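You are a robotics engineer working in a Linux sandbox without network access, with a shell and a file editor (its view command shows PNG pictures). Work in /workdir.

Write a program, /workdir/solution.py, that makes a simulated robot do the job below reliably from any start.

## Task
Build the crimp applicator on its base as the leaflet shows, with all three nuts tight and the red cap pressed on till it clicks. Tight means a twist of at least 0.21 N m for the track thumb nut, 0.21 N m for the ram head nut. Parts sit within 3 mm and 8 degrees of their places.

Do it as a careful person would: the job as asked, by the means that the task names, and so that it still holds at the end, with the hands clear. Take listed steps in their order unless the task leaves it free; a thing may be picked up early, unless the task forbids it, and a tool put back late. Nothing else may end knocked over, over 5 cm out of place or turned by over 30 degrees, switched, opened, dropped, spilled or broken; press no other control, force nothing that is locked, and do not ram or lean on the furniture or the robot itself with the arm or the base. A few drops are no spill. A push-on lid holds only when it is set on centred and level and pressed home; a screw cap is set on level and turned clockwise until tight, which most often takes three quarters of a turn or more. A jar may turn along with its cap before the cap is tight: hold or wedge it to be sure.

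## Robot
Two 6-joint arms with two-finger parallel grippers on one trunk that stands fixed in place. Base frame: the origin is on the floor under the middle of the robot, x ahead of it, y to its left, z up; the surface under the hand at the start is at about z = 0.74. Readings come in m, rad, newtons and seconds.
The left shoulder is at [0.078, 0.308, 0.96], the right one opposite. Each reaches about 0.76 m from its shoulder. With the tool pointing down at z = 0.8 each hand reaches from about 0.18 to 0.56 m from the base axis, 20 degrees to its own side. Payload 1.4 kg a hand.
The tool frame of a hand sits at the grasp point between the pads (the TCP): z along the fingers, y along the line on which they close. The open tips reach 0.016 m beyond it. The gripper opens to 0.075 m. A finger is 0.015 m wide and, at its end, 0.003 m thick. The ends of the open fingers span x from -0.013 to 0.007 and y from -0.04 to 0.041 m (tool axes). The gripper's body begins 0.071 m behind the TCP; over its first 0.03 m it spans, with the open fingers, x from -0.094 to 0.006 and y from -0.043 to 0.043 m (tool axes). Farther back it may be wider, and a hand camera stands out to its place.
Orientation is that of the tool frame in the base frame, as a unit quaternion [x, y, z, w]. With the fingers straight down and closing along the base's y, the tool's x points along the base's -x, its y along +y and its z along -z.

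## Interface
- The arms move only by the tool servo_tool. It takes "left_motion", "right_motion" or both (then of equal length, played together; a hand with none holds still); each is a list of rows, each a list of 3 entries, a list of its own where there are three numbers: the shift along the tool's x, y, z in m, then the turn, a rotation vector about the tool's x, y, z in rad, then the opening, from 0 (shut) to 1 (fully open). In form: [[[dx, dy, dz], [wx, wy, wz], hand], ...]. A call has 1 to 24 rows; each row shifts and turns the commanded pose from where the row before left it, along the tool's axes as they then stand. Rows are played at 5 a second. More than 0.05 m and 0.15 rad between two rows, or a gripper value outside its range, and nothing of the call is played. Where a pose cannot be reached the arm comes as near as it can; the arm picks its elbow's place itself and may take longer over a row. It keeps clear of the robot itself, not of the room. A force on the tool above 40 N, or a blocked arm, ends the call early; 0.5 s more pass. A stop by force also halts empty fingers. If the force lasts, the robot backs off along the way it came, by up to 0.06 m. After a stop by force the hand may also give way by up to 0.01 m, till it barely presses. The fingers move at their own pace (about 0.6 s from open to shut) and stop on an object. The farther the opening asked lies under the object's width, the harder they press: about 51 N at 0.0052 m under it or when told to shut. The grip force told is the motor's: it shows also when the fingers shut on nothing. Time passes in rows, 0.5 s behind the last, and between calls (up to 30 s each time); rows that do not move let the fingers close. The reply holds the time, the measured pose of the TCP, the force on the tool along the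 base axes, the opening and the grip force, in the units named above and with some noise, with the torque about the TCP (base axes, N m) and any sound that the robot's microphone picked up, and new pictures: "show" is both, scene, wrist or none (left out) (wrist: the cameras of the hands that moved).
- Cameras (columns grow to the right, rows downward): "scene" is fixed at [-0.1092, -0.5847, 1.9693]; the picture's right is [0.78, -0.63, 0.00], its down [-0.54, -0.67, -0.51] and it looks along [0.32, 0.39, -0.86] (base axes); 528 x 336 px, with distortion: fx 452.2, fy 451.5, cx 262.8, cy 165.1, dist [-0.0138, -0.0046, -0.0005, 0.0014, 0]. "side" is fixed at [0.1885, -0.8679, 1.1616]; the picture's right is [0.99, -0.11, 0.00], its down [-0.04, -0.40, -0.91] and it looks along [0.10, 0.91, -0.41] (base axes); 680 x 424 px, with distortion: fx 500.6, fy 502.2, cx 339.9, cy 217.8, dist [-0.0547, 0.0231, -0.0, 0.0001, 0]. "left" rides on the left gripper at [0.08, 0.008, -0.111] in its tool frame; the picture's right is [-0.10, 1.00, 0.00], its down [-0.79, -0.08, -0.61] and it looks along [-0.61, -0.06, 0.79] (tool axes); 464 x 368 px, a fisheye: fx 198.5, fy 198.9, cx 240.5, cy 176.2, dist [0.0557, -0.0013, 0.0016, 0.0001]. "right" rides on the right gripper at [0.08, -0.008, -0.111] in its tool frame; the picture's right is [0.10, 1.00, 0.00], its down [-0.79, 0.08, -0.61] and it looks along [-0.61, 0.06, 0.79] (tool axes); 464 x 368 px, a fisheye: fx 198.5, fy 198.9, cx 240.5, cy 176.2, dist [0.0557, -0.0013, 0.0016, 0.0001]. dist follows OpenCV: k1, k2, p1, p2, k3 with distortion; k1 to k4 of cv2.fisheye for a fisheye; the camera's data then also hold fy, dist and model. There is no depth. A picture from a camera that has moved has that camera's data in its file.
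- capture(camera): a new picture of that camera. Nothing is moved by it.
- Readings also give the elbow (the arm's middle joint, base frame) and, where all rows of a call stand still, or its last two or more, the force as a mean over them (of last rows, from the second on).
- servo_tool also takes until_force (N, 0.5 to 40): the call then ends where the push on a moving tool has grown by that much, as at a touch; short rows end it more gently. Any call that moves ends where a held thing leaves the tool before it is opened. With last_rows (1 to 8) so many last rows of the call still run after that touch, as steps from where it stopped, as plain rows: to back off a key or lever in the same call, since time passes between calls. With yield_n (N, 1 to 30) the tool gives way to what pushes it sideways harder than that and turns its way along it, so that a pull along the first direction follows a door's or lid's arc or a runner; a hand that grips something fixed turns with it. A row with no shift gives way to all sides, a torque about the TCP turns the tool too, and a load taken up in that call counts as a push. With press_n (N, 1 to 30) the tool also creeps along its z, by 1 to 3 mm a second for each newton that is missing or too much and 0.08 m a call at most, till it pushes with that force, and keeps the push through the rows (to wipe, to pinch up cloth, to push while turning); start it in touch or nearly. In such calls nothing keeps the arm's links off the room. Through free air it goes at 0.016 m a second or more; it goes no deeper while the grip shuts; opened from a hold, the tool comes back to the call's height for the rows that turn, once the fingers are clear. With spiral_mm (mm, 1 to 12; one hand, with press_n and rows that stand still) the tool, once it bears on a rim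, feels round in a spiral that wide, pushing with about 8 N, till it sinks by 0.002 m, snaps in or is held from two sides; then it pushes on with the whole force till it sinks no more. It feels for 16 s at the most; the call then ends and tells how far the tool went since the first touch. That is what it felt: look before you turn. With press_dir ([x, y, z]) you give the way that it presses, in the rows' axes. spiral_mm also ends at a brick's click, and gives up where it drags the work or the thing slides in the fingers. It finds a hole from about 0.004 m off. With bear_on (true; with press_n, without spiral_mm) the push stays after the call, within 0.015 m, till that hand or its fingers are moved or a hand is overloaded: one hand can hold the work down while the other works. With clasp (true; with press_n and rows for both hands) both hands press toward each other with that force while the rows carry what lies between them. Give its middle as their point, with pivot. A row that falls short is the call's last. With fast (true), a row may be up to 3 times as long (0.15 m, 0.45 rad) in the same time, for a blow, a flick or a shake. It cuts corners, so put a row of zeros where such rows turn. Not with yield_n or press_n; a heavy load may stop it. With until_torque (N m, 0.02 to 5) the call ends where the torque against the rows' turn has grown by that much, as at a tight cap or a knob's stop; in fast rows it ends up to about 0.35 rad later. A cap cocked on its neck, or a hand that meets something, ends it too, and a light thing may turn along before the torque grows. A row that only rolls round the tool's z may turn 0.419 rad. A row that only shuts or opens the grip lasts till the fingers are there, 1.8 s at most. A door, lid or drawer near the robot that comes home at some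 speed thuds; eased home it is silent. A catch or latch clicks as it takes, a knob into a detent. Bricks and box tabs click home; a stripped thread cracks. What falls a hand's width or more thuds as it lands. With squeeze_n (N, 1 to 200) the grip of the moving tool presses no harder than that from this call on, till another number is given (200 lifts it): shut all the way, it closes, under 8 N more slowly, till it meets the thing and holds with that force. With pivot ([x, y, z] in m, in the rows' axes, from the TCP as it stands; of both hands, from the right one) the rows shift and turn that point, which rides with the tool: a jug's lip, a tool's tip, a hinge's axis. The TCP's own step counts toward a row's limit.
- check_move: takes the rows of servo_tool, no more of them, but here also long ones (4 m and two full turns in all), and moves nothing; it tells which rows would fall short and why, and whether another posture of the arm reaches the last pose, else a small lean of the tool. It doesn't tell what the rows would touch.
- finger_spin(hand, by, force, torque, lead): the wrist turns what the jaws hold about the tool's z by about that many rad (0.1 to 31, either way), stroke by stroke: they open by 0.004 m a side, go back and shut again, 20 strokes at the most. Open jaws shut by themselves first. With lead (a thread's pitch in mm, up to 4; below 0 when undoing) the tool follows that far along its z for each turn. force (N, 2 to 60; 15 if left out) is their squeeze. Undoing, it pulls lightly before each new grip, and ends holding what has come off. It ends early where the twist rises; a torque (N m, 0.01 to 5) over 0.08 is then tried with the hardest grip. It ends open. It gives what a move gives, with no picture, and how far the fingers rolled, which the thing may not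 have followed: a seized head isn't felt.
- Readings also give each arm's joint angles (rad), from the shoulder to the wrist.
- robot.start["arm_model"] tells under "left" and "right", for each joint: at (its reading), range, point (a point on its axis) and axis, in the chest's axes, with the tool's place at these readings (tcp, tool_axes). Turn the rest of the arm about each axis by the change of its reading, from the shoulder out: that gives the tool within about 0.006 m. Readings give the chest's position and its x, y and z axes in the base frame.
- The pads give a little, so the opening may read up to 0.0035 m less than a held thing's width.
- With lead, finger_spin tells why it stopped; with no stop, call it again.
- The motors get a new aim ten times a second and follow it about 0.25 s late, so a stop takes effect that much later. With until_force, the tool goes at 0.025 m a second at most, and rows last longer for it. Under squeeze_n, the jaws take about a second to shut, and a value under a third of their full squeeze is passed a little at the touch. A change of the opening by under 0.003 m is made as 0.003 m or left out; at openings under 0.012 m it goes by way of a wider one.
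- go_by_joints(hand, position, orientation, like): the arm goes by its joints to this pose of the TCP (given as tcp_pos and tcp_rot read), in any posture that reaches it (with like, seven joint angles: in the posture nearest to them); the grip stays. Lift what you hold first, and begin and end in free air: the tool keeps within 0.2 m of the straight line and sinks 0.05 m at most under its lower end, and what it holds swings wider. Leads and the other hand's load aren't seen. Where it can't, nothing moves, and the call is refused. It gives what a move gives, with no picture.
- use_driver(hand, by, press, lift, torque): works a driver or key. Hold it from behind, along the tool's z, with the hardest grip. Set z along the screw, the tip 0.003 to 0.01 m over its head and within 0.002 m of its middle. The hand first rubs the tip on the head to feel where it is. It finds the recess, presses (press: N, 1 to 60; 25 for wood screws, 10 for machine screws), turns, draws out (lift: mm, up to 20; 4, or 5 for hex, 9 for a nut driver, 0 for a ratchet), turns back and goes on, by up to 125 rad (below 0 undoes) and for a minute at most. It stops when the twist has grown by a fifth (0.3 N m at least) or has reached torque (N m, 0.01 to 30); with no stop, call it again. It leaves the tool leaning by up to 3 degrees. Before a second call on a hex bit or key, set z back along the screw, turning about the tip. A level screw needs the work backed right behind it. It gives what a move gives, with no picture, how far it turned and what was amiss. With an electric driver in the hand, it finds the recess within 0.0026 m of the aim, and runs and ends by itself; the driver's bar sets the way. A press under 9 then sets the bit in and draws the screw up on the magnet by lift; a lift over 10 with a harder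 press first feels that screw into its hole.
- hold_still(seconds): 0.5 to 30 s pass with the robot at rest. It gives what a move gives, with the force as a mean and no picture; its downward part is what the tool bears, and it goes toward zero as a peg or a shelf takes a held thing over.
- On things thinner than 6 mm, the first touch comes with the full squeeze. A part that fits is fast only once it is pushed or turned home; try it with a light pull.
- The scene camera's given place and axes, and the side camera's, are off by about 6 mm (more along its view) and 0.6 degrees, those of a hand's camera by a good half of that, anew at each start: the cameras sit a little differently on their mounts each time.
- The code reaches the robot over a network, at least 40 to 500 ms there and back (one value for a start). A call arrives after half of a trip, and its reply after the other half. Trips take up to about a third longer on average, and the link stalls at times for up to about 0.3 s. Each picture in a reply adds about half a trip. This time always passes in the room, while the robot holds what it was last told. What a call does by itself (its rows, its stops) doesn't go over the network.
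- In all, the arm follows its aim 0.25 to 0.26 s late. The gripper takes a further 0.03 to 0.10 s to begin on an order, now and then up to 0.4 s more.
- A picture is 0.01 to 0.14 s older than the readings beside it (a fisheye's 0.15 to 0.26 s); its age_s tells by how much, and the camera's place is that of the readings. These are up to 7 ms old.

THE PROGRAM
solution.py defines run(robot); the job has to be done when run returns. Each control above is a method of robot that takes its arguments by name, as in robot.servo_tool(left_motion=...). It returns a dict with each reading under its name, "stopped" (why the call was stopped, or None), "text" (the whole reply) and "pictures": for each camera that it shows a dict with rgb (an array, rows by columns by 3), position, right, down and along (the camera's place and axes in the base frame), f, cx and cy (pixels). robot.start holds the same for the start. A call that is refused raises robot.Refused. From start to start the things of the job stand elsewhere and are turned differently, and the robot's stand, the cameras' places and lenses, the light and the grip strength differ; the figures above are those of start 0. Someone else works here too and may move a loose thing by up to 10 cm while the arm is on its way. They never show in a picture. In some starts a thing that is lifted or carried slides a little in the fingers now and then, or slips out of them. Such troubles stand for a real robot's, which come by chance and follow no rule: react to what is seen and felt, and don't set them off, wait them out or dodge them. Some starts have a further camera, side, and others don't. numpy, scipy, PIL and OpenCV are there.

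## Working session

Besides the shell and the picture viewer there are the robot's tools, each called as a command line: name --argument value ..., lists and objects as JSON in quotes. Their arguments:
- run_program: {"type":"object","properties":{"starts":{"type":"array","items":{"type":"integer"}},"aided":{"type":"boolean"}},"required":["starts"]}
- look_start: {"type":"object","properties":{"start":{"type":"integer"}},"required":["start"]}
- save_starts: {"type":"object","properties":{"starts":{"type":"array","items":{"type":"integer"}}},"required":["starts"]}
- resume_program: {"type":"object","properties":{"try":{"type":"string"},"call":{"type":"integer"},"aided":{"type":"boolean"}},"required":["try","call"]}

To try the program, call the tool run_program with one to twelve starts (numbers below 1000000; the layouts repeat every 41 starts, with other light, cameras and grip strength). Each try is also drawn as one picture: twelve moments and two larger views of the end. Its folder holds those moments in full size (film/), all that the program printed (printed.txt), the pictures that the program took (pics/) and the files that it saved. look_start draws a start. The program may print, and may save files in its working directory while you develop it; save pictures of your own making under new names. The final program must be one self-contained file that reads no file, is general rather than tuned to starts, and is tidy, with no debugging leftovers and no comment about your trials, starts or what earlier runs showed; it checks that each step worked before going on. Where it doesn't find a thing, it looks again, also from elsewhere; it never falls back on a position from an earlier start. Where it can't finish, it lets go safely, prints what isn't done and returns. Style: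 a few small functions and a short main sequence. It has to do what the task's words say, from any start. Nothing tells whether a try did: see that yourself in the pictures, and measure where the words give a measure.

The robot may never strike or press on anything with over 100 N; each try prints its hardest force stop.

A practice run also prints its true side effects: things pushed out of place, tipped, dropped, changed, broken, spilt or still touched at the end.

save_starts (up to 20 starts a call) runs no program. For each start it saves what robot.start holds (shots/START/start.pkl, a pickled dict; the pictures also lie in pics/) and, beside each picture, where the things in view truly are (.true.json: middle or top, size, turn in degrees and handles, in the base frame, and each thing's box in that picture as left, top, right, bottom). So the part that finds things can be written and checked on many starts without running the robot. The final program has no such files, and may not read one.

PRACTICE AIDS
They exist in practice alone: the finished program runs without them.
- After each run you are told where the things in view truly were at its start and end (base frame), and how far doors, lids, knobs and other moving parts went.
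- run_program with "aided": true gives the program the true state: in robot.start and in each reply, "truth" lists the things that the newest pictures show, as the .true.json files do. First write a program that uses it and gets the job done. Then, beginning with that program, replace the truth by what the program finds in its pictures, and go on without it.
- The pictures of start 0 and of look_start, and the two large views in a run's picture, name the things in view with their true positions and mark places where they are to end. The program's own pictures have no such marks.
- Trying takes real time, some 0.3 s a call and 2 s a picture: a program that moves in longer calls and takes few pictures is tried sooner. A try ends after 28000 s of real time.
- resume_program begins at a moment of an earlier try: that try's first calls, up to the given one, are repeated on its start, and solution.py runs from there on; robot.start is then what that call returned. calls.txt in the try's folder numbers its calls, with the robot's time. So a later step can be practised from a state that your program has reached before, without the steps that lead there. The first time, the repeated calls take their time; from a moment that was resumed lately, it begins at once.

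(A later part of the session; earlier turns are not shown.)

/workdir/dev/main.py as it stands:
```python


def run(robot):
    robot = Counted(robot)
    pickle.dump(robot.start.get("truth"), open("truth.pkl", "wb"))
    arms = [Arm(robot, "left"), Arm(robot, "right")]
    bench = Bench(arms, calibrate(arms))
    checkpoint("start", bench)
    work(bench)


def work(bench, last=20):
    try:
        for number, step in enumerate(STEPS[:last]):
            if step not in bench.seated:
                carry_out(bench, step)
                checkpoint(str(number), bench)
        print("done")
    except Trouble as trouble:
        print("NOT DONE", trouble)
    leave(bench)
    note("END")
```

```bash
cd /workdir && python dev/ls.py 038
```

```text
===== 038_start37
63 0.0 pivot bush: B0.61 B0.46 ex.52 pl2.5[L] hv.64 h.56 h.54 E1 h.61 E0 p L0.1 s0.40/0.32
152 1.0 wire anvil: ex.58 pl10.0[RR] hv.64 h.61 h.72 DOWN ex.47 pl5.7[R] hv.58 h.55 h.63 E2 h.6 E1 p p L-0.7 s0.39/0.27
202 2.0 insulation anvil: ex.44 pl1.5[R] hv.47 h.35 h.63 E0 h.51 E1 p L-1.0 s0.54/0.42
229 3.0 feed lever: ex.79 pl2.7[L] hv.69 h.75 h.66 E1 h.7 E1 p L-1.0 s0.60/0.43
253 4.0 track spacer: ex.49 pl1.2[L] hv.39 h.6 h.57 E1 p L-0.2 s0.52/0.49
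284 5.0 track spacer: ex.52 pl2.6[R] hv.7 h.62 h.58 E0 p L-2.4 s0.70/0.43
326 6.0 red cap: ex.73 pl4.4[L] hv.64 h.44 h.51 h.5 snap'] p s0.47/0.32
359 7.0 feed track: ex.38 pl2.9[L] hv.47 <stopped in row 1 (left hand): the force on the tool> h.47 h.52 E1 p p p L17.5 L18.3 L-6.6 s0.60/0.30
408 8.0 strip guide: ex.62 pl5.6[L] hv.63 h.51 h.49 E0 p L12.7 L13.2 L12.0 s0.33/0.64 s0.08/0.44 s0.17/0.53 !!the strip guide is not in its seat
460 8.1 strip guide: ex.36 pl6.0[L] hv.66 h.4 h.54 E1 p L-1.2 s0.57/0.35
492 9.0 drag washer: ex.71 pl3.3[L] hv.67 h.54 h.45 E0 p L-1.0 s0.43/0.35
526 10.0 drag washer: ex.58 pl3.4[L] hv.71 h.49 h.52 E1 p p L-1.3 s0.47/0.40
561 11.0 thumb nut: ex.53 pl0.6[L] hv.66 h.56 h.55 p h.46 d5.0 S6.12/3 s0.41/0.22
709 12.0 thumb nut: ex.54 pl0.8[L] hv.63 h.56 h.56 p p p p h.44 d5.4 S6.16/3 s0.30/0.18
862 13.0 ram: ex.58 pl1.1[R] hv.59 h.54 h.54 E0 p L-0.6 s0.69/0.32
893 14.0 wire crimper: ex.58 pl3.0[R] hv.7 h.55 h.73 E1 h.61 E0 p L-0.3 s0.61/0.44
925 15.0 insulation crimper: ex.50 pl2.7[R] hv.51 h.42 h.51 E1 h.57 E0 p p L-0.9 s0.50/0.36
957 16.0 wire dial: ex.54 pl0.8[R] hv.62 h.57 h.52 E1 p p L-0.6 s0.48/0.29
993 17.0 insulation dial: ex.61 pl4.2[R] hv.62 h.51 h.48 E1 p L-0.5 s0.62/0.57
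1032 18.0 guard: ex.37 pl5.3[R] hv.65 h.49 h.57 h.53 p L-0.0 s0.66/0.67
1074 19.0 head nut: ex.42 pl1.8[R] hv.27 h.48 !!the right arm can't reach there
1094 19.1 head nut: h.45 DOWN ex.34 pl1.8[R] hv.21 h.42 h.35 p p h.43 d2.1 p h.38 d3.3 S0.42/0 <None ["right hand out of reach, approached as far a> !!the head nut is not between the fingers
1163 19.2 head nut: <stopped in row 9 (right hand): the held thing left > !!the right arm was stopped
1168 19.3 head nut: S0.42/0 <None ["right hand out of reach, approached as far a> !!the head nut is not between the fingers
1188 19.4 head nut: <stopped in row 11 (right hand): the held thing left> !!the right arm was stopped
1195 19.5 head nut: S5.60/3 s0.47/0.40
1334 END
===== 038_start4
60 0.0 pivot bush: B0.65 B0.40 ex.58 pl2.1[L] hv.52 h.49 h.53 E1 h.53 E1 p L0.2 s0.56/0.33
146 1.0 wire anvil: ex.35 pl19.3[LLL] hv.6 h.39 h.54 DOWN ex.40 pl14.3[LL] hv.65 h.47 h.74 DOWN ex.60 pl5.7[L] hv.59 h.55 h.56 E2 h.63 E1 p L0.3 s0.40/0.26
223 2.0 insulation anvil: ex.42 pl1.8[R] hv.31 h.28 h.48 E0 h.24 E0 p L-0.7 s0.30/0.31
251 3.0 feed lever: ex.69 pl1.1[L] hv.7 h.65 h.54 E1 h.64 E1 p L-0.3 s0.68/0.45
279 4.0 track spacer: ex.39 pl1.1[L] hv.51 h.46 h.62 E0 p L0.2 s0.43/0.46
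310 5.0 track spacer: ex.42 pl1.1[L] hv.44 h.48 h.54 E0 p L-0.0 s0.49/0.31
340 6.0 red cap: ex.76 pl1.7[L] hv.74 h.77 h.59 h.62 p p snap'] P5 s0.50/0.44
374 7.0 feed track: ex.46 pl1.4[L] hv.5 h.53 h.52 E1 p L-2.1 s0.51/0.35
410 8.0 strip guide: ex.76 pl5.1[L] hv.61 h.56 h.49 E0 p p L-0.7 s0.60/0.42
446 9.0 drag washer: ex.62 pl3.1[L] hv.62 h.43 h.47 E0 p p L0.1 s0.51/0.31
481 10.0 drag washer: ex.46 pl4.1[L] hv.64 h.58 h.5 E0 p L-0.0 s0.46/0.37
517 11.0 thumb nut: ex.55 pl0.5[L] hv.63 h.54 h.4 p p p h.38 d3.6 S6.15/3 s0.53/0.34
656 12.0 thumb nut: ex.33 pl1.8[L] hv.59 h.48 h.36 p h.42 d3.3 S6.14/3 s0.25/0.22
796 13.0 ram: ex.49 pl1.8[L] hv.63 h.49 h.57 E1 p p L-0.5 s0.67/0.40
832 14.0 wire crimper: ex.49 pl3.7[R] hv.45 h.38 h.42 E0 h.45 E0 p p p p L-0.4 s0.38/0.26
875 15.0 insulation crimper: ex.37 pl3.6[R] hv.38 h.2 h.54 E3 h.52 E3 p p h.5 E3 d0.5 p L-1.9 s0.40/0.35
912 16.0 wire dial: ex.47 pl1.3[L] hv.58 h.54 h.6 E1 p p p p p p p p L0.3 s0.50/0.44
967 17.0 insulation dial: ex.02 !!the insulation dial is not where it was
974 17.1 insulation dial: B0.73 B0.45 ex.46 pl3.1[L] hv.59 h.51 h.54 E1 p p L-0.1 s0.44/0.42
1056 18.0 guard: ex.36 pl5.4[R] hv.41 h.35 h.37 h.33 p L-0.5 s0.32/0.33
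1092 19.0 head nut: ex.21 !!the head nut is not where it was
1098 19.1 head nut: B0.73 B0.47 ex.09 !!the head nut is not where it was
1179 19.2 head nut: B0.72 B0.46 ex.31 pl11.2[RL] hv.11 !!the head nut is not under the hand
1266 19.3 head nut: ex.27 pl10.0[RL] hv.1 !!the head nut is not under the hand
1280 19.4 head nut: ex.30 pl11.5[RL] hv.09 !!the fingers missed their hold
1298 19.5 head nut: ex.28 pl10.6[RL] hv.11 !!the fingers missed their hold
1315 19.6 head nut: ex.29 pl13.5[RL] hv.12 !!the fingers missed their hold
1333 19.7 head nut: ex.27 pl10.5[R] hv.41 !!the fingers missed their hold
1351 END
```

```bash
cd /workdir && wc -l src/*.py dev/main.py dev/devtools.py && python dev/ls.py 038
```

```text
   263 src/a_geometry.py
   204 src/b_models.py
    98 src/c_hand.py
   182 src/d_vision.py
   249 src/e_arm.py
   179 src/f_calibrate.py
    85 src/g_bench.py
   222 src/h_finding.py
   224 src/i_planning.py
   149 src/j_looking.py
   121 src/l_handling.py
   183 src/m_mounting.py
    67 src/n_screwing.py
    79 src/p_job.py
    22 dev/main.py
   146 dev/devtools.py
  2473 total
===== 038_start37
63 0.0 pivot bush: B0.61 B0.46 ex.52 pl2.5[L] hv.64 h.56 h.54 E1 h.61 E0 p L0.1 s0.40/0.32
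152 1.0 wire anvil: ex.58 pl10.0[RR] hv.64 h.61 h.72 DOWN ex.47 pl5.7[R] hv.58 h.55 h.63 E2 h.6 E1 p p L-0.7 s0.39/0.27
202 2.0 insulation anvil: ex.44 pl1.5[R] hv.47 h.35 h.63 E0 h.51 E1 p L-1.0 s0.54/0.42
229 3.0 feed lever: ex.79 pl2.7[L] hv.69 h.75 h.66 E1 h.7 E1 p L-1.0 s0.60/0.43
253 4.0 track spacer: ex.49 pl1.2[L] hv.39 h.6 h.57 E1 p L-0.2 s0.52/0.49
284 5.0 track spacer: ex.52 pl2.6[R] hv.7 h.62 h.58 E0 p L-2.4 s0.70/0.43
326 6.0 red cap: ex.73 pl4.4[L] hv.64 h.44 h.51 h.5 snap'] p s0.47/0.32
359 7.0 feed track: ex.38 pl2.9[L] hv.47 <stopped in row 1 (left hand): the force on the tool> h.47 h.52 E1 p p p L17.5 L18.3 L-6.6 s0.60/0.30
408 8.0 strip guide: ex.62 pl5.6[L] hv.63 h.51 h.49 E0 p L12.7 L13.2 L12.0 s0.33/0.64 s0.08/0.44 s0.17/0.53 !!the strip guide is not in its seat
460 8.1 strip guide: ex.36 pl6.0[L] hv.66 h.4 h.54 E1 p L-1.2 s0.57/0.35
492 9.0 drag washer: ex.71 pl3.3[L] hv.67 h.54 h.45 E0 p L-1.0 s0.43/0.35
526 10.0 drag washer: ex.58 pl3.4[L] hv.71 h.49 h.52 E1 p p L-1.3 s0.47/0.40
561 11.0 thumb nut: ex.53 pl0.6[L] hv.66 h.56 h.55 p h.46 d5.0 S6.12/3 s0.41/0.22
709 12.0 thumb nut: ex.54 pl0.8[L] hv.63 h.56 h.56 p p p p h.44 d5.4 S6.16/3 s0.30/0.18
862 13.0 ram: ex.58 pl1.1[R] hv.59 h.54 h.54 E0 p L-0.6 s0.69/0.32
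893 14.0 wire crimper: ex.58 pl3.0[R] hv.7 h.55 h.73 E1 h.61 E0 p L-0.3 s0.61/0.44
925 15.0 insulation crimper: ex.50 pl2.7[R] hv.51 h.42 h.51 E1 h.57 E0 p p L-0.9 s0.50/0.36
957 16.0 wire dial: ex.54 pl0.8[R] hv.62 h.57 h.52 E1 p p L-0.6 s0.48/0.29
993 17.0 insulation dial: ex.61 pl4.2[R] hv.62 h.51 h.48 E1 p L-0.5 s0.62/0.57
1032 18.0 guard: ex.37 pl5.3[R] hv.65 h.49 h.57 h.53 p L-0.0 s0.66/0.67
1074 19.0 head nut: ex.42 pl1.8[R] hv.27 h.48 !!the right arm can't reach there
1094 19.1 head nut: h.45 DOWN ex.34 pl1.8[R] hv.21 h.42 h.35 p p h.43 d2.1 p h.38 d3.3 S0.42/0 <None ["right hand out of reach, approached as far a> !!the head nut is not between the fingers
1163 19.2 head nut: <stopped in row 9 (right hand): the held thing left > !!the right arm was stopped
1168 19.3 head nut: S0.42/0 <None ["right hand out of reach, approached as far a> !!the head nut is not between the fingers
1188 19.4 head nut: <stopped in row 11 (right hand): the held thing left> !!the right arm was stopped
1195 19.5 head nut: S5.60/3 s0.47/0.40
1334 END
===== 038_start4
60 0.0 pivot bush: B0.65 B0.40 ex.58 pl2.1[L] hv.52 h.49 h.53 E1 h.53 E1 p L0.2 s0.56/0.33
146 1.0 wire anvil: ex.35 pl19.3[LLL] hv.6 h.39 h.54 DOWN ex.40 pl14.3[LL] hv.65 h.47 h.74 DOWN ex.60 pl5.7[L] hv.59 h.55 h.56 E2 h.63 E1 p L0.3 s0.40/0.26
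223 2.0 insulation anvil: ex.42 pl1.8[R] hv.31 h.28 h.48 E0 h.24 E0 p L-0.7 s0.30/0.31
251 3.0 feed lever: ex.69 pl1.1[L] hv.7 h.65 h.54 E1 h.64 E1 p L-0.3 s0.68/0.45
279 4.0 track spacer: ex.39 pl1.1[L] hv.51 h.46 h.62 E0 p L0.2 s0.43/0.46
310 5.0 track spacer: ex.42 pl1.1[L] hv.44 h.48 h.54 E0 p L-0.0 s0.49/0.31
340 6.0 red cap: ex.76 pl1.7[L] hv.74 h.77 h.59 h.62 p p snap'] P5 s0.50/0.44
374 7.0 feed track: ex.46 pl1.4[L] hv.5 h.53 h.52 E1 p L-2.1 s0.51/0.35
410 8.0 strip guide: ex.76 pl5.1[L] hv.61 h.56 h.49 E0 p p L-0.7 s0.60/0.42
446 9.0 drag washer: ex.62 pl3.1[L] hv.62 h.43 h.47 E0 p p L0.1 s0.51/0.31
481 10.0 drag washer: ex.46 pl4.1[L] hv.64 h.58 h.5 E0 p L-0.0 s0.46/0.37
517 11.0 thumb nut: ex.55 pl0.5[L] hv.63 h.54 h.4 p p p h.38 d3.6 S6.15/3 s0.53/0.34
656 12.0 thumb nut: ex.33 pl1.8[L] hv.59 h.48 h.36 p h.42 d3.3 S6.14/3 s0.25/0.22
796 13.0 ram: ex.49 pl1.8[L] hv.63 h.49 h.57 E1 p p L-0.5 s0.67/0.40
832 14.0 wire crimper: ex.49 pl3.7[R] hv.45 h.38 h.42 E0 h.45 E0 p p p p L-0.4 s0.38/0.26
875 15.0 insulation crimper: ex.37 pl3.6[R] hv.38 h.2 h.54 E3 h.52 E3 p p h.5 E3 d0.5 p L-1.9 s0.40/0.35
912 16.0 wire dial: ex.47 pl1.3[L] hv.58 h.54 h.6 E1 p p p p p p p p L0.3 s0.50/0.44
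967 17.0 insulation dial: ex.02 !!the insulation dial is not where it was
974 17.1 insulation dial: B0.73 B0.45 ex.46 pl3.1[L] hv.59 h.51 h.54 E1 p p L-0.1 s0.44/0.42
1056 18.0 guard: ex.36 pl5.4[R] hv.41 h.35 h.37 h.33 p L-0.5 s0.32/0.33
1092 19.0 head nut: ex.21 !!the head nut is not where it was
1098 19.1 head nut: B0.73 B0.47 ex.09 !!the head nut is not where it was
1179 19.2 head nut: B0.72 B0.46 ex.31 pl11.2[RL] hv.11 !!the head nut is not under the hand
1266 19.3 head nut: ex.27 pl10.0[RL] hv.1 !!the head nut is not under the hand
1280 19.4 head nut: ex.30 pl11.5[RL] hv.09 !!the fingers missed their hold
1298 19.5 head nut: ex.28 pl10.6[RL] hv.11 !!the fingers missed their hold
1315 19.6 head nut: ex.29 pl13.5[RL] hv.12 !!the fingers missed their hold
1333 19.7 head nut: ex.27 pl10.5[R] hv.41 !!the fingers missed their hold
1351 END
```

```bash
cd /workdir && cat src/a_geometry.py src/b_models.py
```

```text
"""Builds the crimp applicator with two soft arms that see through their hand cameras."""
import contextlib
import copy
import itertools
from dataclasses import dataclass, field
from functools import cached_property, lru_cache

import cv2
import numpy as np
from scipy.ndimage import gaussian_filter
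from scipy.optimize import least_squares, milp
from scipy.sparse.csgraph import dijkstra
from scipy.spatial import ConvexHull, cKDTree
from scipy.spatial.transform import Rotation

MM = 1e-3
DEG = np.pi / 180
UP = np.array([0.0, 0.0, 1.0])
TABLE_Z = 0.74


class Trouble(Exception):
    """A step did not work out; it may be tried again."""


class Surprise(Trouble):
    """Things are not where they were seen last."""


# ---------------------------------------------------------------- poses (4 x 4 matrices, or arrays of them)

def pose(position=(0, 0, 0), rotation=np.eye(3)):
    position, rotation = np.asarray(position, float), np.asarray(rotation, float)
    matrix = np.tile(np.eye(4), np.broadcast_shapes(position.shape[:-1], rotation.shape[:-2]) + (1, 1))
    matrix[..., :3, :3], matrix[..., :3, 3] = rotation, position
    return matrix


def shift(x=0.0, y=0.0, z=0.0):
    return pose(np.stack(np.broadcast_arrays(x, y, z), -1))


def turn(axis, angle):
    angle = np.asarray(angle, float)
    i, j = {"x": (1, 2), "y": (2, 0), "z": (0, 1)}[axis]
    matrix = np.tile(np.eye(4), angle.shape + (1, 1))
    matrix[..., i, i] = matrix[..., j, j] = np.cos(angle)
    matrix[..., j, i], matrix[..., i, j] = np.sin(angle), -np.sin(angle)
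    return matrix


def products(*sets):
    """All products of one pose from each set."""
    result = np.eye(4)[None]
    for poses in sets:
        result = (result[:, None] @ np.reshape(poses, (1, -1, 4, 4))).reshape(-1, 4, 4)
    return result


def inverse(matrix):
    return np.linalg.inv(matrix)


def carry(matrix, points):
    origin = matrix[..., None, :3, 3] if matrix.ndim > 2 else matrix[:3, 3]
    return points @ np.swapaxes(matrix[..., :3, :3], -1, -2) + origin


def nudged(matrix, step):
    """The pose after a shift and a turn about its own origin, both along the outer axes."""
    step = np.asarray(step, float)
    return pose(matrix[..., :3, 3] + step[..., :3], Rotation.from_rotvec(step[..., 3:]).as_matrix() @ matrix[..., :3, :3])


def gap(to, start):
    """The step that nudges one pose to another."""
    twist = Rotation.from_matrix(to[..., :3, :3] @ np.swapaxes(start[..., :3, :3], -1, -2)).as_rotvec()
    return np.concatenate([to[..., :3, 3] - start[..., :3, 3], twist], -1)


def raised(matrix, height):
    return shift(z=height) @ matrix


def norm(vectors):
    return np.linalg.norm(vectors, axis=-1)


def unit(vectors):
    return vectors / (norm(vectors)[..., None] + 1e-12)


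def angle_between(a, b):
    return np.arccos(np.clip(np.sum(unit(a) * unit(b), -1), -1, 1))


def heading(matrix):
    return np.arctan2(matrix[1, 0], matrix[0, 0])


def spread(millimetres, degrees):
    """Standard deviations of a pose."""
    return np.r_[np.broadcast_to(millimetres, 3) * MM, np.broadcast_to(degrees, 3) * DEG]


def swayed(at, frame, spreads):
    """The steps that a pose takes when the frame to which it is fixed strays along and about each of its axes."""
    lever = np.eye(6)
    lever[:3, 3:] = np.cross(np.eye(3), at[:3, 3] - frame[:3, 3]).T
    return lever @ np.kron(np.eye(2), frame[:3, :3]) * spreads


# ---------------------------------------------------------------- shapes (given in mm)

class Shape:
    """A rigid thing as convex solids, with points along the edges that a camera can see."""
    SPACING = 2.0 * MM
    FACES = 14

    def __init__(self):
        self.planes = np.zeros((0, self.FACES, 4))
        self.corners, self.rods, self.colours, self.creases = [], [], [], []
        self.points, self.tangents = np.zeros((0, 3)), np.zeros((0, 3))

    def add_edge(self, points, tangents):
        self.points = np.vstack([self.points, points])
        self.tangents = np.vstack([self.tangents, unit(tangents)])
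        return self

    def line(self, *corners):
        corners = np.array(corners, float) * MM
        for a, b in zip(corners, corners[1:]):
            steps = norm(b - a) / self.SPACING
            count = max(1, round(min(steps, 2 * np.sqrt(steps) + 3)))
            along = (np.arange(count)[:, None] + 0.75) / (count + 0.5)
            self.add_edge(a + along * (b - a), np.tile(b - a, (count, 1)))
        return self

    def circle(self, x, y, radius, z):
        angles = np.linspace(0, 2 * np.pi, max(10, round(2 * np.pi * radius * MM / self.SPACING)), endpoint=False)
        cos, sin = np.cos(angles), np.sin(angles)
        points = np.c_[x + radius * cos, y + radius * sin, np.full(len(cos), z)] * MM
        return self.add_edge(points, np.c_[-sin, cos, 0 * cos])

    def slot(self, x, y, size_x, size_y, z):
        signs = ((-1, -1), (1, -1), (1, 1), (-1, 1), (-1, -1))
        return self.line(*[(x + a * size_x / 2, y + b * size_y / 2, z) for a, b in signs])

    def solid(self, corners, colour=None, edges=True):
        corners = np.array(corners, float)
        hull = ConvexHull(corners)
        planes = hull.equations[np.unique(hull.equations.round(3) + 0.0, axis=0, return_index=True)[1]]
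        padded = np.tile([0, 0, 0, -1.0], (self.FACES, 1))
        padded[:len(planes)] = planes * [1, 1, 1, MM]
        self.planes = np.concatenate([self.planes, padded[None]])
        self.corners.append(corners * MM)
        self.colours.append(colour)
        for face, others in enumerate(hull.neighbors):
            for other in others[others > face]:
                if hull.equations[face, :3] @ hull.equations[other, :3] < 0.98:
                    ends = corners[np.intersect1d(hull.simplices[face], hull.simplices[other])]
                    self.creases.append(ends * MM)
                    if edges:
                        self.line(*ends)
        return self

    def box(self, xs, ys, zs, colour=None, edges=True):
        return self.solid(list(itertools.product(xs, ys, zs)), colour, edges)

    def rod(self, x, y, radius, zs, colour=None, bore=0):
        angles = np.arange(12) * np.pi / 6
        self.solid([(x + radius * np.cos(a), y + radius * np.sin(a), z) for a in angles for z in zs], colour, False)
        self.rods.append(np.array([x, y, radius, *zs]) * MM)
        for z in zs:
            self.circle(x, y, radius, z)
            if bore:
                self.circle(x, y, bore, z)
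        return self

    @cached_property
    def vertices(self):
        return np.vstack(self.corners)

    @cached_property
    def bounds(self):
        return np.array([self.vertices.min(0), self.vertices.max(0)])

    @cached_property
    def probes(self):
        """Points all along the solids' edges, for telling whether two things touch."""
        points = np.vstack([np.linspace(a, b, 2 + int(norm(b - a) / (5 * MM))) for a, b in self.creases])
        return points[np.unique(np.round(points / (2 * MM)), axis=0, return_index=True)[1]]

    def distances(self, points):
        """How far the points are outside the shape; negative inside."""
        return (self.planes[..., :3] @ points.T + self.planes[..., 3:]).max(1).min(0)

    @cached_property
    def filling(self):
        points = np.random.default_rng(0).uniform(*self.bounds, (1500, 3))
        return points[self.distances(points) < 0][:80]

    def outline(self, eye):
        """Edge points and tangents, with the flanks of the round solids as seen from the eye."""
        points, tangents = [self.points], [self.tangents]
        for x, y, radius, low, high in self.rods:
            offset = eye[:2] - (x, y)
            if norm(offset) > 1.5 * radius:
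                count = max(2, round((high - low) / self.SPACING))
                heights = low + (np.arange(count) + 0.5) * (high - low) / count
                for side in (-1, 1):
                    angle = np.arctan2(offset[1], offset[0]) + side * np.arccos(radius / norm(offset))
                    flank = (x + radius * np.cos(angle), y + radius * np.sin(angle))
                    points.append(np.c_[np.tile(flank, (count, 1)), heights])
                    tangents.append(np.tile(UP, (count, 1)))
        return np.vstack(points), np.vstack(tangents)


def placed_planes(things):
    """The faces of all solids of the given (shape, pose) pairs in the room."""
    return np.concatenate([shape.planes @ inverse(at) for shape, at in things] + [np.zeros((0, Shape.FACES, 4))])


def ray_entries(eye, points, planes, slack=0.0):
    """For each solid and each ray from the eye to a point: the share of the way at which it enters, or inf."""
    start = (planes[..., :3] @ eye + planes[..., 3] + slack).astype(np.float32)[..., None]
    rate = planes[..., :3].astype(np.float32) @ (points - eye).astype(np.float32).T
    with np.errstate(divide="ignore", invalid="ignore"):
        share = -start / rate
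    enter = np.where(rate < 0, share, 0).max(1)
    leave = np.where(rate >= 0, share, np.inf).min(1)
    return np.where(enter < leave, enter, np.inf)


def hidden(eye, points, planes, slack=0.25 * MM):
    return (ray_entries(eye, points, planes, slack) < 1).any(0)


def nearest_solid(shape, relative, points, limit):
    """For each relative pose: how near the points come to the shape's solids, up to the limit."""
    placed = carry(relative.astype(np.float32), points.astype(np.float32))
    rows, columns = np.nonzero(((placed > shape.bounds[0] - limit) & (placed < shape.bounds[1] + limit)).all(-1))
    placed, result = placed[rows, columns], np.full(len(relative), limit)
    for planes, corners in zip(shape.planes, shape.corners):
        near = ((placed > corners.min(0) - limit) & (placed < corners.max(0) + limit)).all(-1)
        np.minimum.at(result, rows[near], (placed[near] @ planes[:, :3].T + planes[:, 3]).max(-1))
    return result


def clearance(shape, poses, things, limit=15 * MM):
    """For each pose of the shape: how far it stays from the things, up to the limit; negative where it cuts in."""
    result = np.full(len(poses), limit)
    for other, at in things:
        relative = inverse(at) @ poses
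        corners = carry(relative, shape.vertices)
        near = ((corners.max(1) > other.bounds[0] - limit) & (corners.min(1) < other.bounds[1] + limit)).all(-1)
        near &= result > -3 * MM
        if near.any():
            distance = nearest_solid(other, relative[near], shape.probes, limit)
            if len(other.probes) < 3000:
                distance = np.minimum(distance, nearest_solid(shape, inverse(relative[near]), other.probes, limit))
            result[near] = np.minimum(result[near], distance)
    return result


# ---------------------------------------------------------------- the things of the job (mm)

STUDS = ((-15, 80), (-15, 20))
PIVOT, STOP_PIN, TOWER = (36, 70), (36, 14), (32, -50)
PLATE_TOP, STUD_TOP, PIVOT_TOP, TOWER_TOP, BLOCK_TOP, CHANNEL_TOP = 17.8, 70, 50, 76, 30, 44
RAM_TOP, RAM_STUD_TOP = 102, 134


def base_shape():
    base = Shape().box((-60, 60), (-105, 105), (0, PLATE_TOP))
    base.box((10, 56), (-76, -24), (PLATE_TOP, TOWER_TOP)).slot(*TOWER, 20.8, 20.8, TOWER_TOP)
    base.box((-37, 10), (-68, -32), (PLATE_TOP, BLOCK_TOP))
    for x in (-3, -25):
        base.slot(x, -50, 9.1, 19, BLOCK_TOP)
    for side in (-1, 1):
        outer, inner, floor = (-50 + side * y for y in (42, 30.2, 36.6))
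        for xs, ys in (((-54.85, -41.15), (outer, floor)), ((-54.85, -50.6), (inner, floor)), ((-45.4, -41.15), (inner, floor))):
            base.box(xs, ys, (PLATE_TOP, CHANNEL_TOP), edges=False)
        rim = [(-54.85, outer), (-54.85, inner), (-50.6, inner), (-50.6, floor),
               (-45.4, floor), (-45.4, inner), (-41.15, inner), (-41.15, outer)]
        for z in (PLATE_TOP, CHANNEL_TOP):
            base.line(*[(x, y, z) for x, y in rim + rim[:1]])
        for x, y in rim[:2] + rim[6:]:
            base.line((x, y, PLATE_TOP), (x, y, CHANNEL_TOP))
    for stud in STUDS:
        base.rod(*stud, 3.9, (PLATE_TOP, STUD_TOP - 0.8))
    base.rod(*PIVOT, 2.8, (PLATE_TOP, PIVOT_TOP))
    return base.rod(*STOP_PIN, 7, (PLATE_TOP, 30)).rod(*STOP_PIN, 2.4, (30, 44))


BASE = base_shape()
TABLE = Shape().box((-2000, 2000), (-2000, 2000), (-50, 0), edges=False)
LEAFLET = Shape().solid([(x, y, z) for y in (-250, 270) for x, z in ((170, 0), (350, 270), (350, 0))], edges=False)
TRUNK = Shape().box((-80, 172), (-440, 440), (820, 870)).rod(60, 300, 62, (870, 1020)).rod(60, -300, 62, (870, 1020))
# The room that loose parts may take up, and the room of what stands beside the work.
CLUTTER = Shape().box((-300, 170), (-520, 520), (0, 112), edges=False)
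NEIGHBOURS = Shape().box((-300, 400), (-900, -520), (0, 70), edges=False)
BOARD_TOP = 8
# The boards have their origins in their middles; these are their usual places beside the base.
LEFT_BOARD, LEFT_PLACE = Shape().box((-135, 135), (-130, 130), (0, BOARD_TOP)), shift(-0.05, 0.28)
RIGHT_BOARD, RIGHT_PLACE = Shape().box((-135, 135), (-132.5, 132.5), (0, BOARD_TOP)), shift(-0.05, -0.2825)


def with_holders(shape):
    return (shape.box((55, 101), (64.5, 110.5), (8, 44), "blue").box((80, 104), (-107.5, 32.5), (8, 42), "blue")
            .box((8, 32), (-101.5, 26.5), (8, 18), "blue").box((-48, -28), (-106.5, -18.5), (8, 24), "blue"))


HOLDERS, RACK = with_holders(Shape()), with_holders(Shape().box(*RIGHT_BOARD.bounds.T / MM))

ROUND, HALVES = turn("z", np.arange(24) * 15 * DEG), turn("z", [0, np.pi])
UPRIGHT, OVER, ON_SIDE, ON_FACE = np.eye(4), turn("y", np.pi), turn("x", np.pi / 2), turn("y", np.pi / 2)


@dataclass(eq=False)
class Kind:
    """A sort of part: z is up when it sits in its place, and 0 at its underside."""
    name: str
    shape: Shape
    alike: np.ndarray  # the poses in which it looks and works as it does unturned
    rests: tuple       # the ways in which it lies still on a table
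    pinches: tuple     # where fingers take it: point, closing axis, width, cost
    lift: float = 30   # how far it is raised to be clear of a holder
    weight: float = 0  # in N, where it is enough to bend the arm
    slop: int = 2      # by how many steps of tilt it may lean when let go of, and still settle as meant

    @property
    def is_round(self):
        return len(self.alike) >= len(ROUND)

    @property
    def size(self):
        return norm(np.ptp(self.shape.bounds, axis=0))

    def centre(self, poses):
        return poses[..., :3, :] @ np.r_[self.shape.bounds.mean(0), 1]

    def lowest(self, poses):
        return carry(poses, self.shape.vertices)[..., 2].min(-1)

    def resting(self, spots, turns):
        """The part's poses when it is turned so and lies with its middle over the spots."""
        middle = self.centre(turns)
        return pose(spots) @ shift(-middle[..., 0], -middle[..., 1], -self.lowest(turns)) @ turns

    def squared(self, at):
        """The same pose of a round part, with its y axis level."""
        return at @ turn("z", np.arctan2(-at[2, 1], -at[2, 0])) if self.is_round else at


def either_way_up(alike, height):
    return products(alike, [UPRIGHT, shift(z=height * MM) @ OVER])


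def ring(name, radius, height, colour, rests=(UPRIGHT,)):
    shape = Shape().rod(0, 0, radius, (0.5, height - 0.5), colour, 4.2)
    return Kind(name, shape, either_way_up(ROUND, height), rests, [((0, 0, height / 2), "y", 2 * radius, 0)])


def dial(name, radius, colour):
    shape = Shape().rod(0, 0, radius, (0.9, 9.2), colour, 4.1)
    return Kind(name, shape, ROUND, (UPRIGHT,), [((0, 0, 5), "y", 2 * radius, 0)])


def nut(name, height, colour, bores):
    shape = Shape().rod(0, 0, 8.5, (0.4, 6.2), colour).rod(0, 0, 14, (6.2, height), colour)
    for z in bores:
        shape.circle(0, 0, 4.2, z)
    return Kind(name, shape, ROUND, (UPRIGHT, OVER, ON_FACE), [((0, 0, 10.5), "y", 27.5, 0)])


def bar(name, xs, ys, height, colour, holes, alike, weight=0.0):
    shape = Shape().box(xs, ys, (0.15, height - 0.15), colour)
    for (y, radius), z in itertools.product(holes, (0.15, height - 0.15)):
        shape.circle(0, y, radius, z)
    pinches = [((sum(xs) / 2, sum(ys) / 2 + y, height / 2), "x", xs[1] - xs[0], abs(y) / 30) for y in (0, -12, 12)]
    return Kind(name, shape, alike, (UPRIGHT,), pinches, weight=weight)


def anvil(name, colour):
    profile = ((-9, 0.9), (9, 0.9), (-9, 20.7), (9, 20.7), (-1.6, 25.8), (1.6, 25.8))
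    shape = Shape().solid([(x, y, z) for x in (-4, 4) for y, z in profile], colour)
    return Kind(name, shape, HALVES, (UPRIGHT, ON_FACE, ON_SIDE), [((0, 0, 19), "x", 8, 0), ((0, 0, 17), "y", 18, 0.3)], slop=1)


def crimper(name, colour):
    shape = Shape().box((-4.9, 4.9), (-12.9, 12.9), (44.2, 57.8), colour).box((-3.1, 3.1), (-8, 8), (0.5, 44.2), colour)
    return Kind(name, shape, HALVES, (ON_FACE,), [((0, 0, 51), "x", 10, 0), ((0, 0, 51), "y", 26, 0)], 52, 0.5)


def ram():
    shape = Shape().box((-10, 10), (-10, 10), (1.5, 58), "silver").box((-66, 12), (-13.9, 13.9), (58.2, 67.8), "silver")
    shape.rod(0, 0, 3.7, (67.8, 99), "silver")
    for x, z in itertools.product((-35, -57), (58.2, 67.8)):
        shape.slot(x, 0, 7, 17, z)
    pinches = [((-12, 0, 63), "y", 28, 0), ((-28, 0, 63), "y", 28, 0.5), ((0, 0, 80), "x", 7.5, 3), ((0, 0, 36), "x", 20, 1)]
    return Kind("ram", shape, UPRIGHT[None], (*turn("x", [94 * DEG, -94 * DEG]), turn("y", -45.3 * DEG)), pinches, 55, 3.4, 0)


def guard():
    shape = Shape().box((-2.5, 2.5), (-35.9, 35.9), (58.2, 69.9), "gold").box((-2.1, 2.1), (-35.8, 35.8), (0, 58.2))
    return Kind("guard", shape, HALVES, (ON_FACE,), [((0, y, 63), "x", 5, abs(y) / 30) for y in (0, -12, 12)], 35)


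BUSH, WASHER = ring("pivot bush", 12.3, 12, "gold", (UPRIGHT, ON_FACE)), ring("drag washer", 10.9, 8, "orange", (UPRIGHT, ON_FACE))
SPACER = ring("track spacer", 9.9, 16, "silver", (UPRIGHT, ON_FACE))
WIRE_ANVIL, INSULATION_ANVIL = anvil("wire anvil", "gold"), anvil("insulation anvil", "silver")
WIRE_CRIMPER, INSULATION_CRIMPER = crimper("wire crimper", "gold"), crimper("insulation crimper", "silver")
WIRE_DIAL, INSULATION_DIAL = dial("wire dial", 20.85, "black"), dial("insulation dial", 16.4, "orange")
THUMB_NUT, HEAD_NUT = nut("thumb nut", 14.7, "black", (0.4, 14.7)), nut("head nut", 15.4, "silver", (0.4,))
LEVER = bar("feed lever", (-10, 10), (-38.2, 40.2), 10, "orange", ((28.2, 4.4), (-28.2, 3.36)), either_way_up(UPRIGHT, 10))
TRACK = bar("feed track", (-20, 22), (-72, 50.3), 10, "silver", ((30, 4.3), (-30, 4.3)), UPRIGHT[None], 1.0)
GUIDE = bar("strip guide", (-12, 12), (-46, 46), 8, "black", ((30, 4.4), (-30, 4.4)), either_way_up(HALVES, 8))
CAP = Kind("red cap", Shape().rod(0, 0, 8.9, (0.3, 12.8), "red"), ROUND, (UPRIGHT, ON_FACE), [((0, 0, 7), "y", 18, 0)])
RAM, GUARD = ram(), guard()
NUTS = (THUMB_NUT, HEAD_NUT)
LEFT_KINDS = (BUSH, LEVER, SPACER, CAP, TRACK, GUIDE, WASHER, THUMB_NUT)
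# Where parts stand in their holders on the right board.
HOMES = {kind: shift(*np.array(place) * MM) for kind, place in (
    (RAM, (78, 87.5, 9.8)), (GUARD, (-37.5, -63, 10)), (WIRE_CRIMPER, (92, -2.5, 9.9)), (INSULATION_CRIMPER, (92, -72.5, 9.9)),
    (WIRE_ANVIL, (20, -2.5, 10)), (INSULATION_ANVIL, (20, -72.5, 10)))}


HOVER = 14


@dataclass(eq=False)
class Step:
    """A line of the leaflet: the part, its place on the base, and its underside's height on meeting pin or slot."""
    kind: Kind
    place: tuple
    entry: float
    span: float = 0      # how far from its middle it meets them
    leans: tuple = (0,)  # the angles at which it goes on, for a hand that can't hold it level there

    @property
    def seat(self):
        return shift(*np.array(self.place) * MM)

    @property
    def leanings(self):
        return turn("y", -np.array(self.leans) * DEG)

    @property
    def descent(self):
        return (self.entry + HOVER - self.place[2]) * MM


def on_studs(kind, height):
    return [Step(kind, (*stud, height), STUD_TOP) for stud in STUDS]


STEPS = [Step(BUSH, (*PIVOT, 18), PIVOT_TOP),
         Step(WIRE_ANVIL, (-3, -50, 20), BLOCK_TOP, 9), Step(INSULATION_ANVIL, (-25, -50, 20), BLOCK_TOP, 9),
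         Step(LEVER, (36, 42, 30), PIVOT_TOP, 28, (0, 6, 10, 13, 16, 19)), *on_studs(SPACER, 18),
         Step(CAP, (*PIVOT, 40), PIVOT_TOP), Step(TRACK, (-15, 50, 34), STUD_TOP, 30),
         Step(GUIDE, (-15, 50, 42), STUD_TOP, 30), *on_studs(WASHER, 50), *on_studs(THUMB_NUT, 58),
         Step(RAM, (*TOWER, 34), TOWER_TOP, 10),
         Step(WIRE_CRIMPER, (-3, -50, 58), RAM_TOP, 8), Step(INSULATION_CRIMPER, (-25, -50, 58), RAM_TOP, 8),
         Step(WIRE_DIAL, (*TOWER, 102), RAM_STUD_TOP), Step(INSULATION_DIAL, (*TOWER, 112), RAM_STUD_TOP),
         Step(GUARD, (-48, -50, 18), CHANNEL_TOP, 36), Step(HEAD_NUT, (*TOWER, 122), RAM_STUD_TOP)]
RAM_STEP = next(step for step in STEPS if step.kind is RAM)
```

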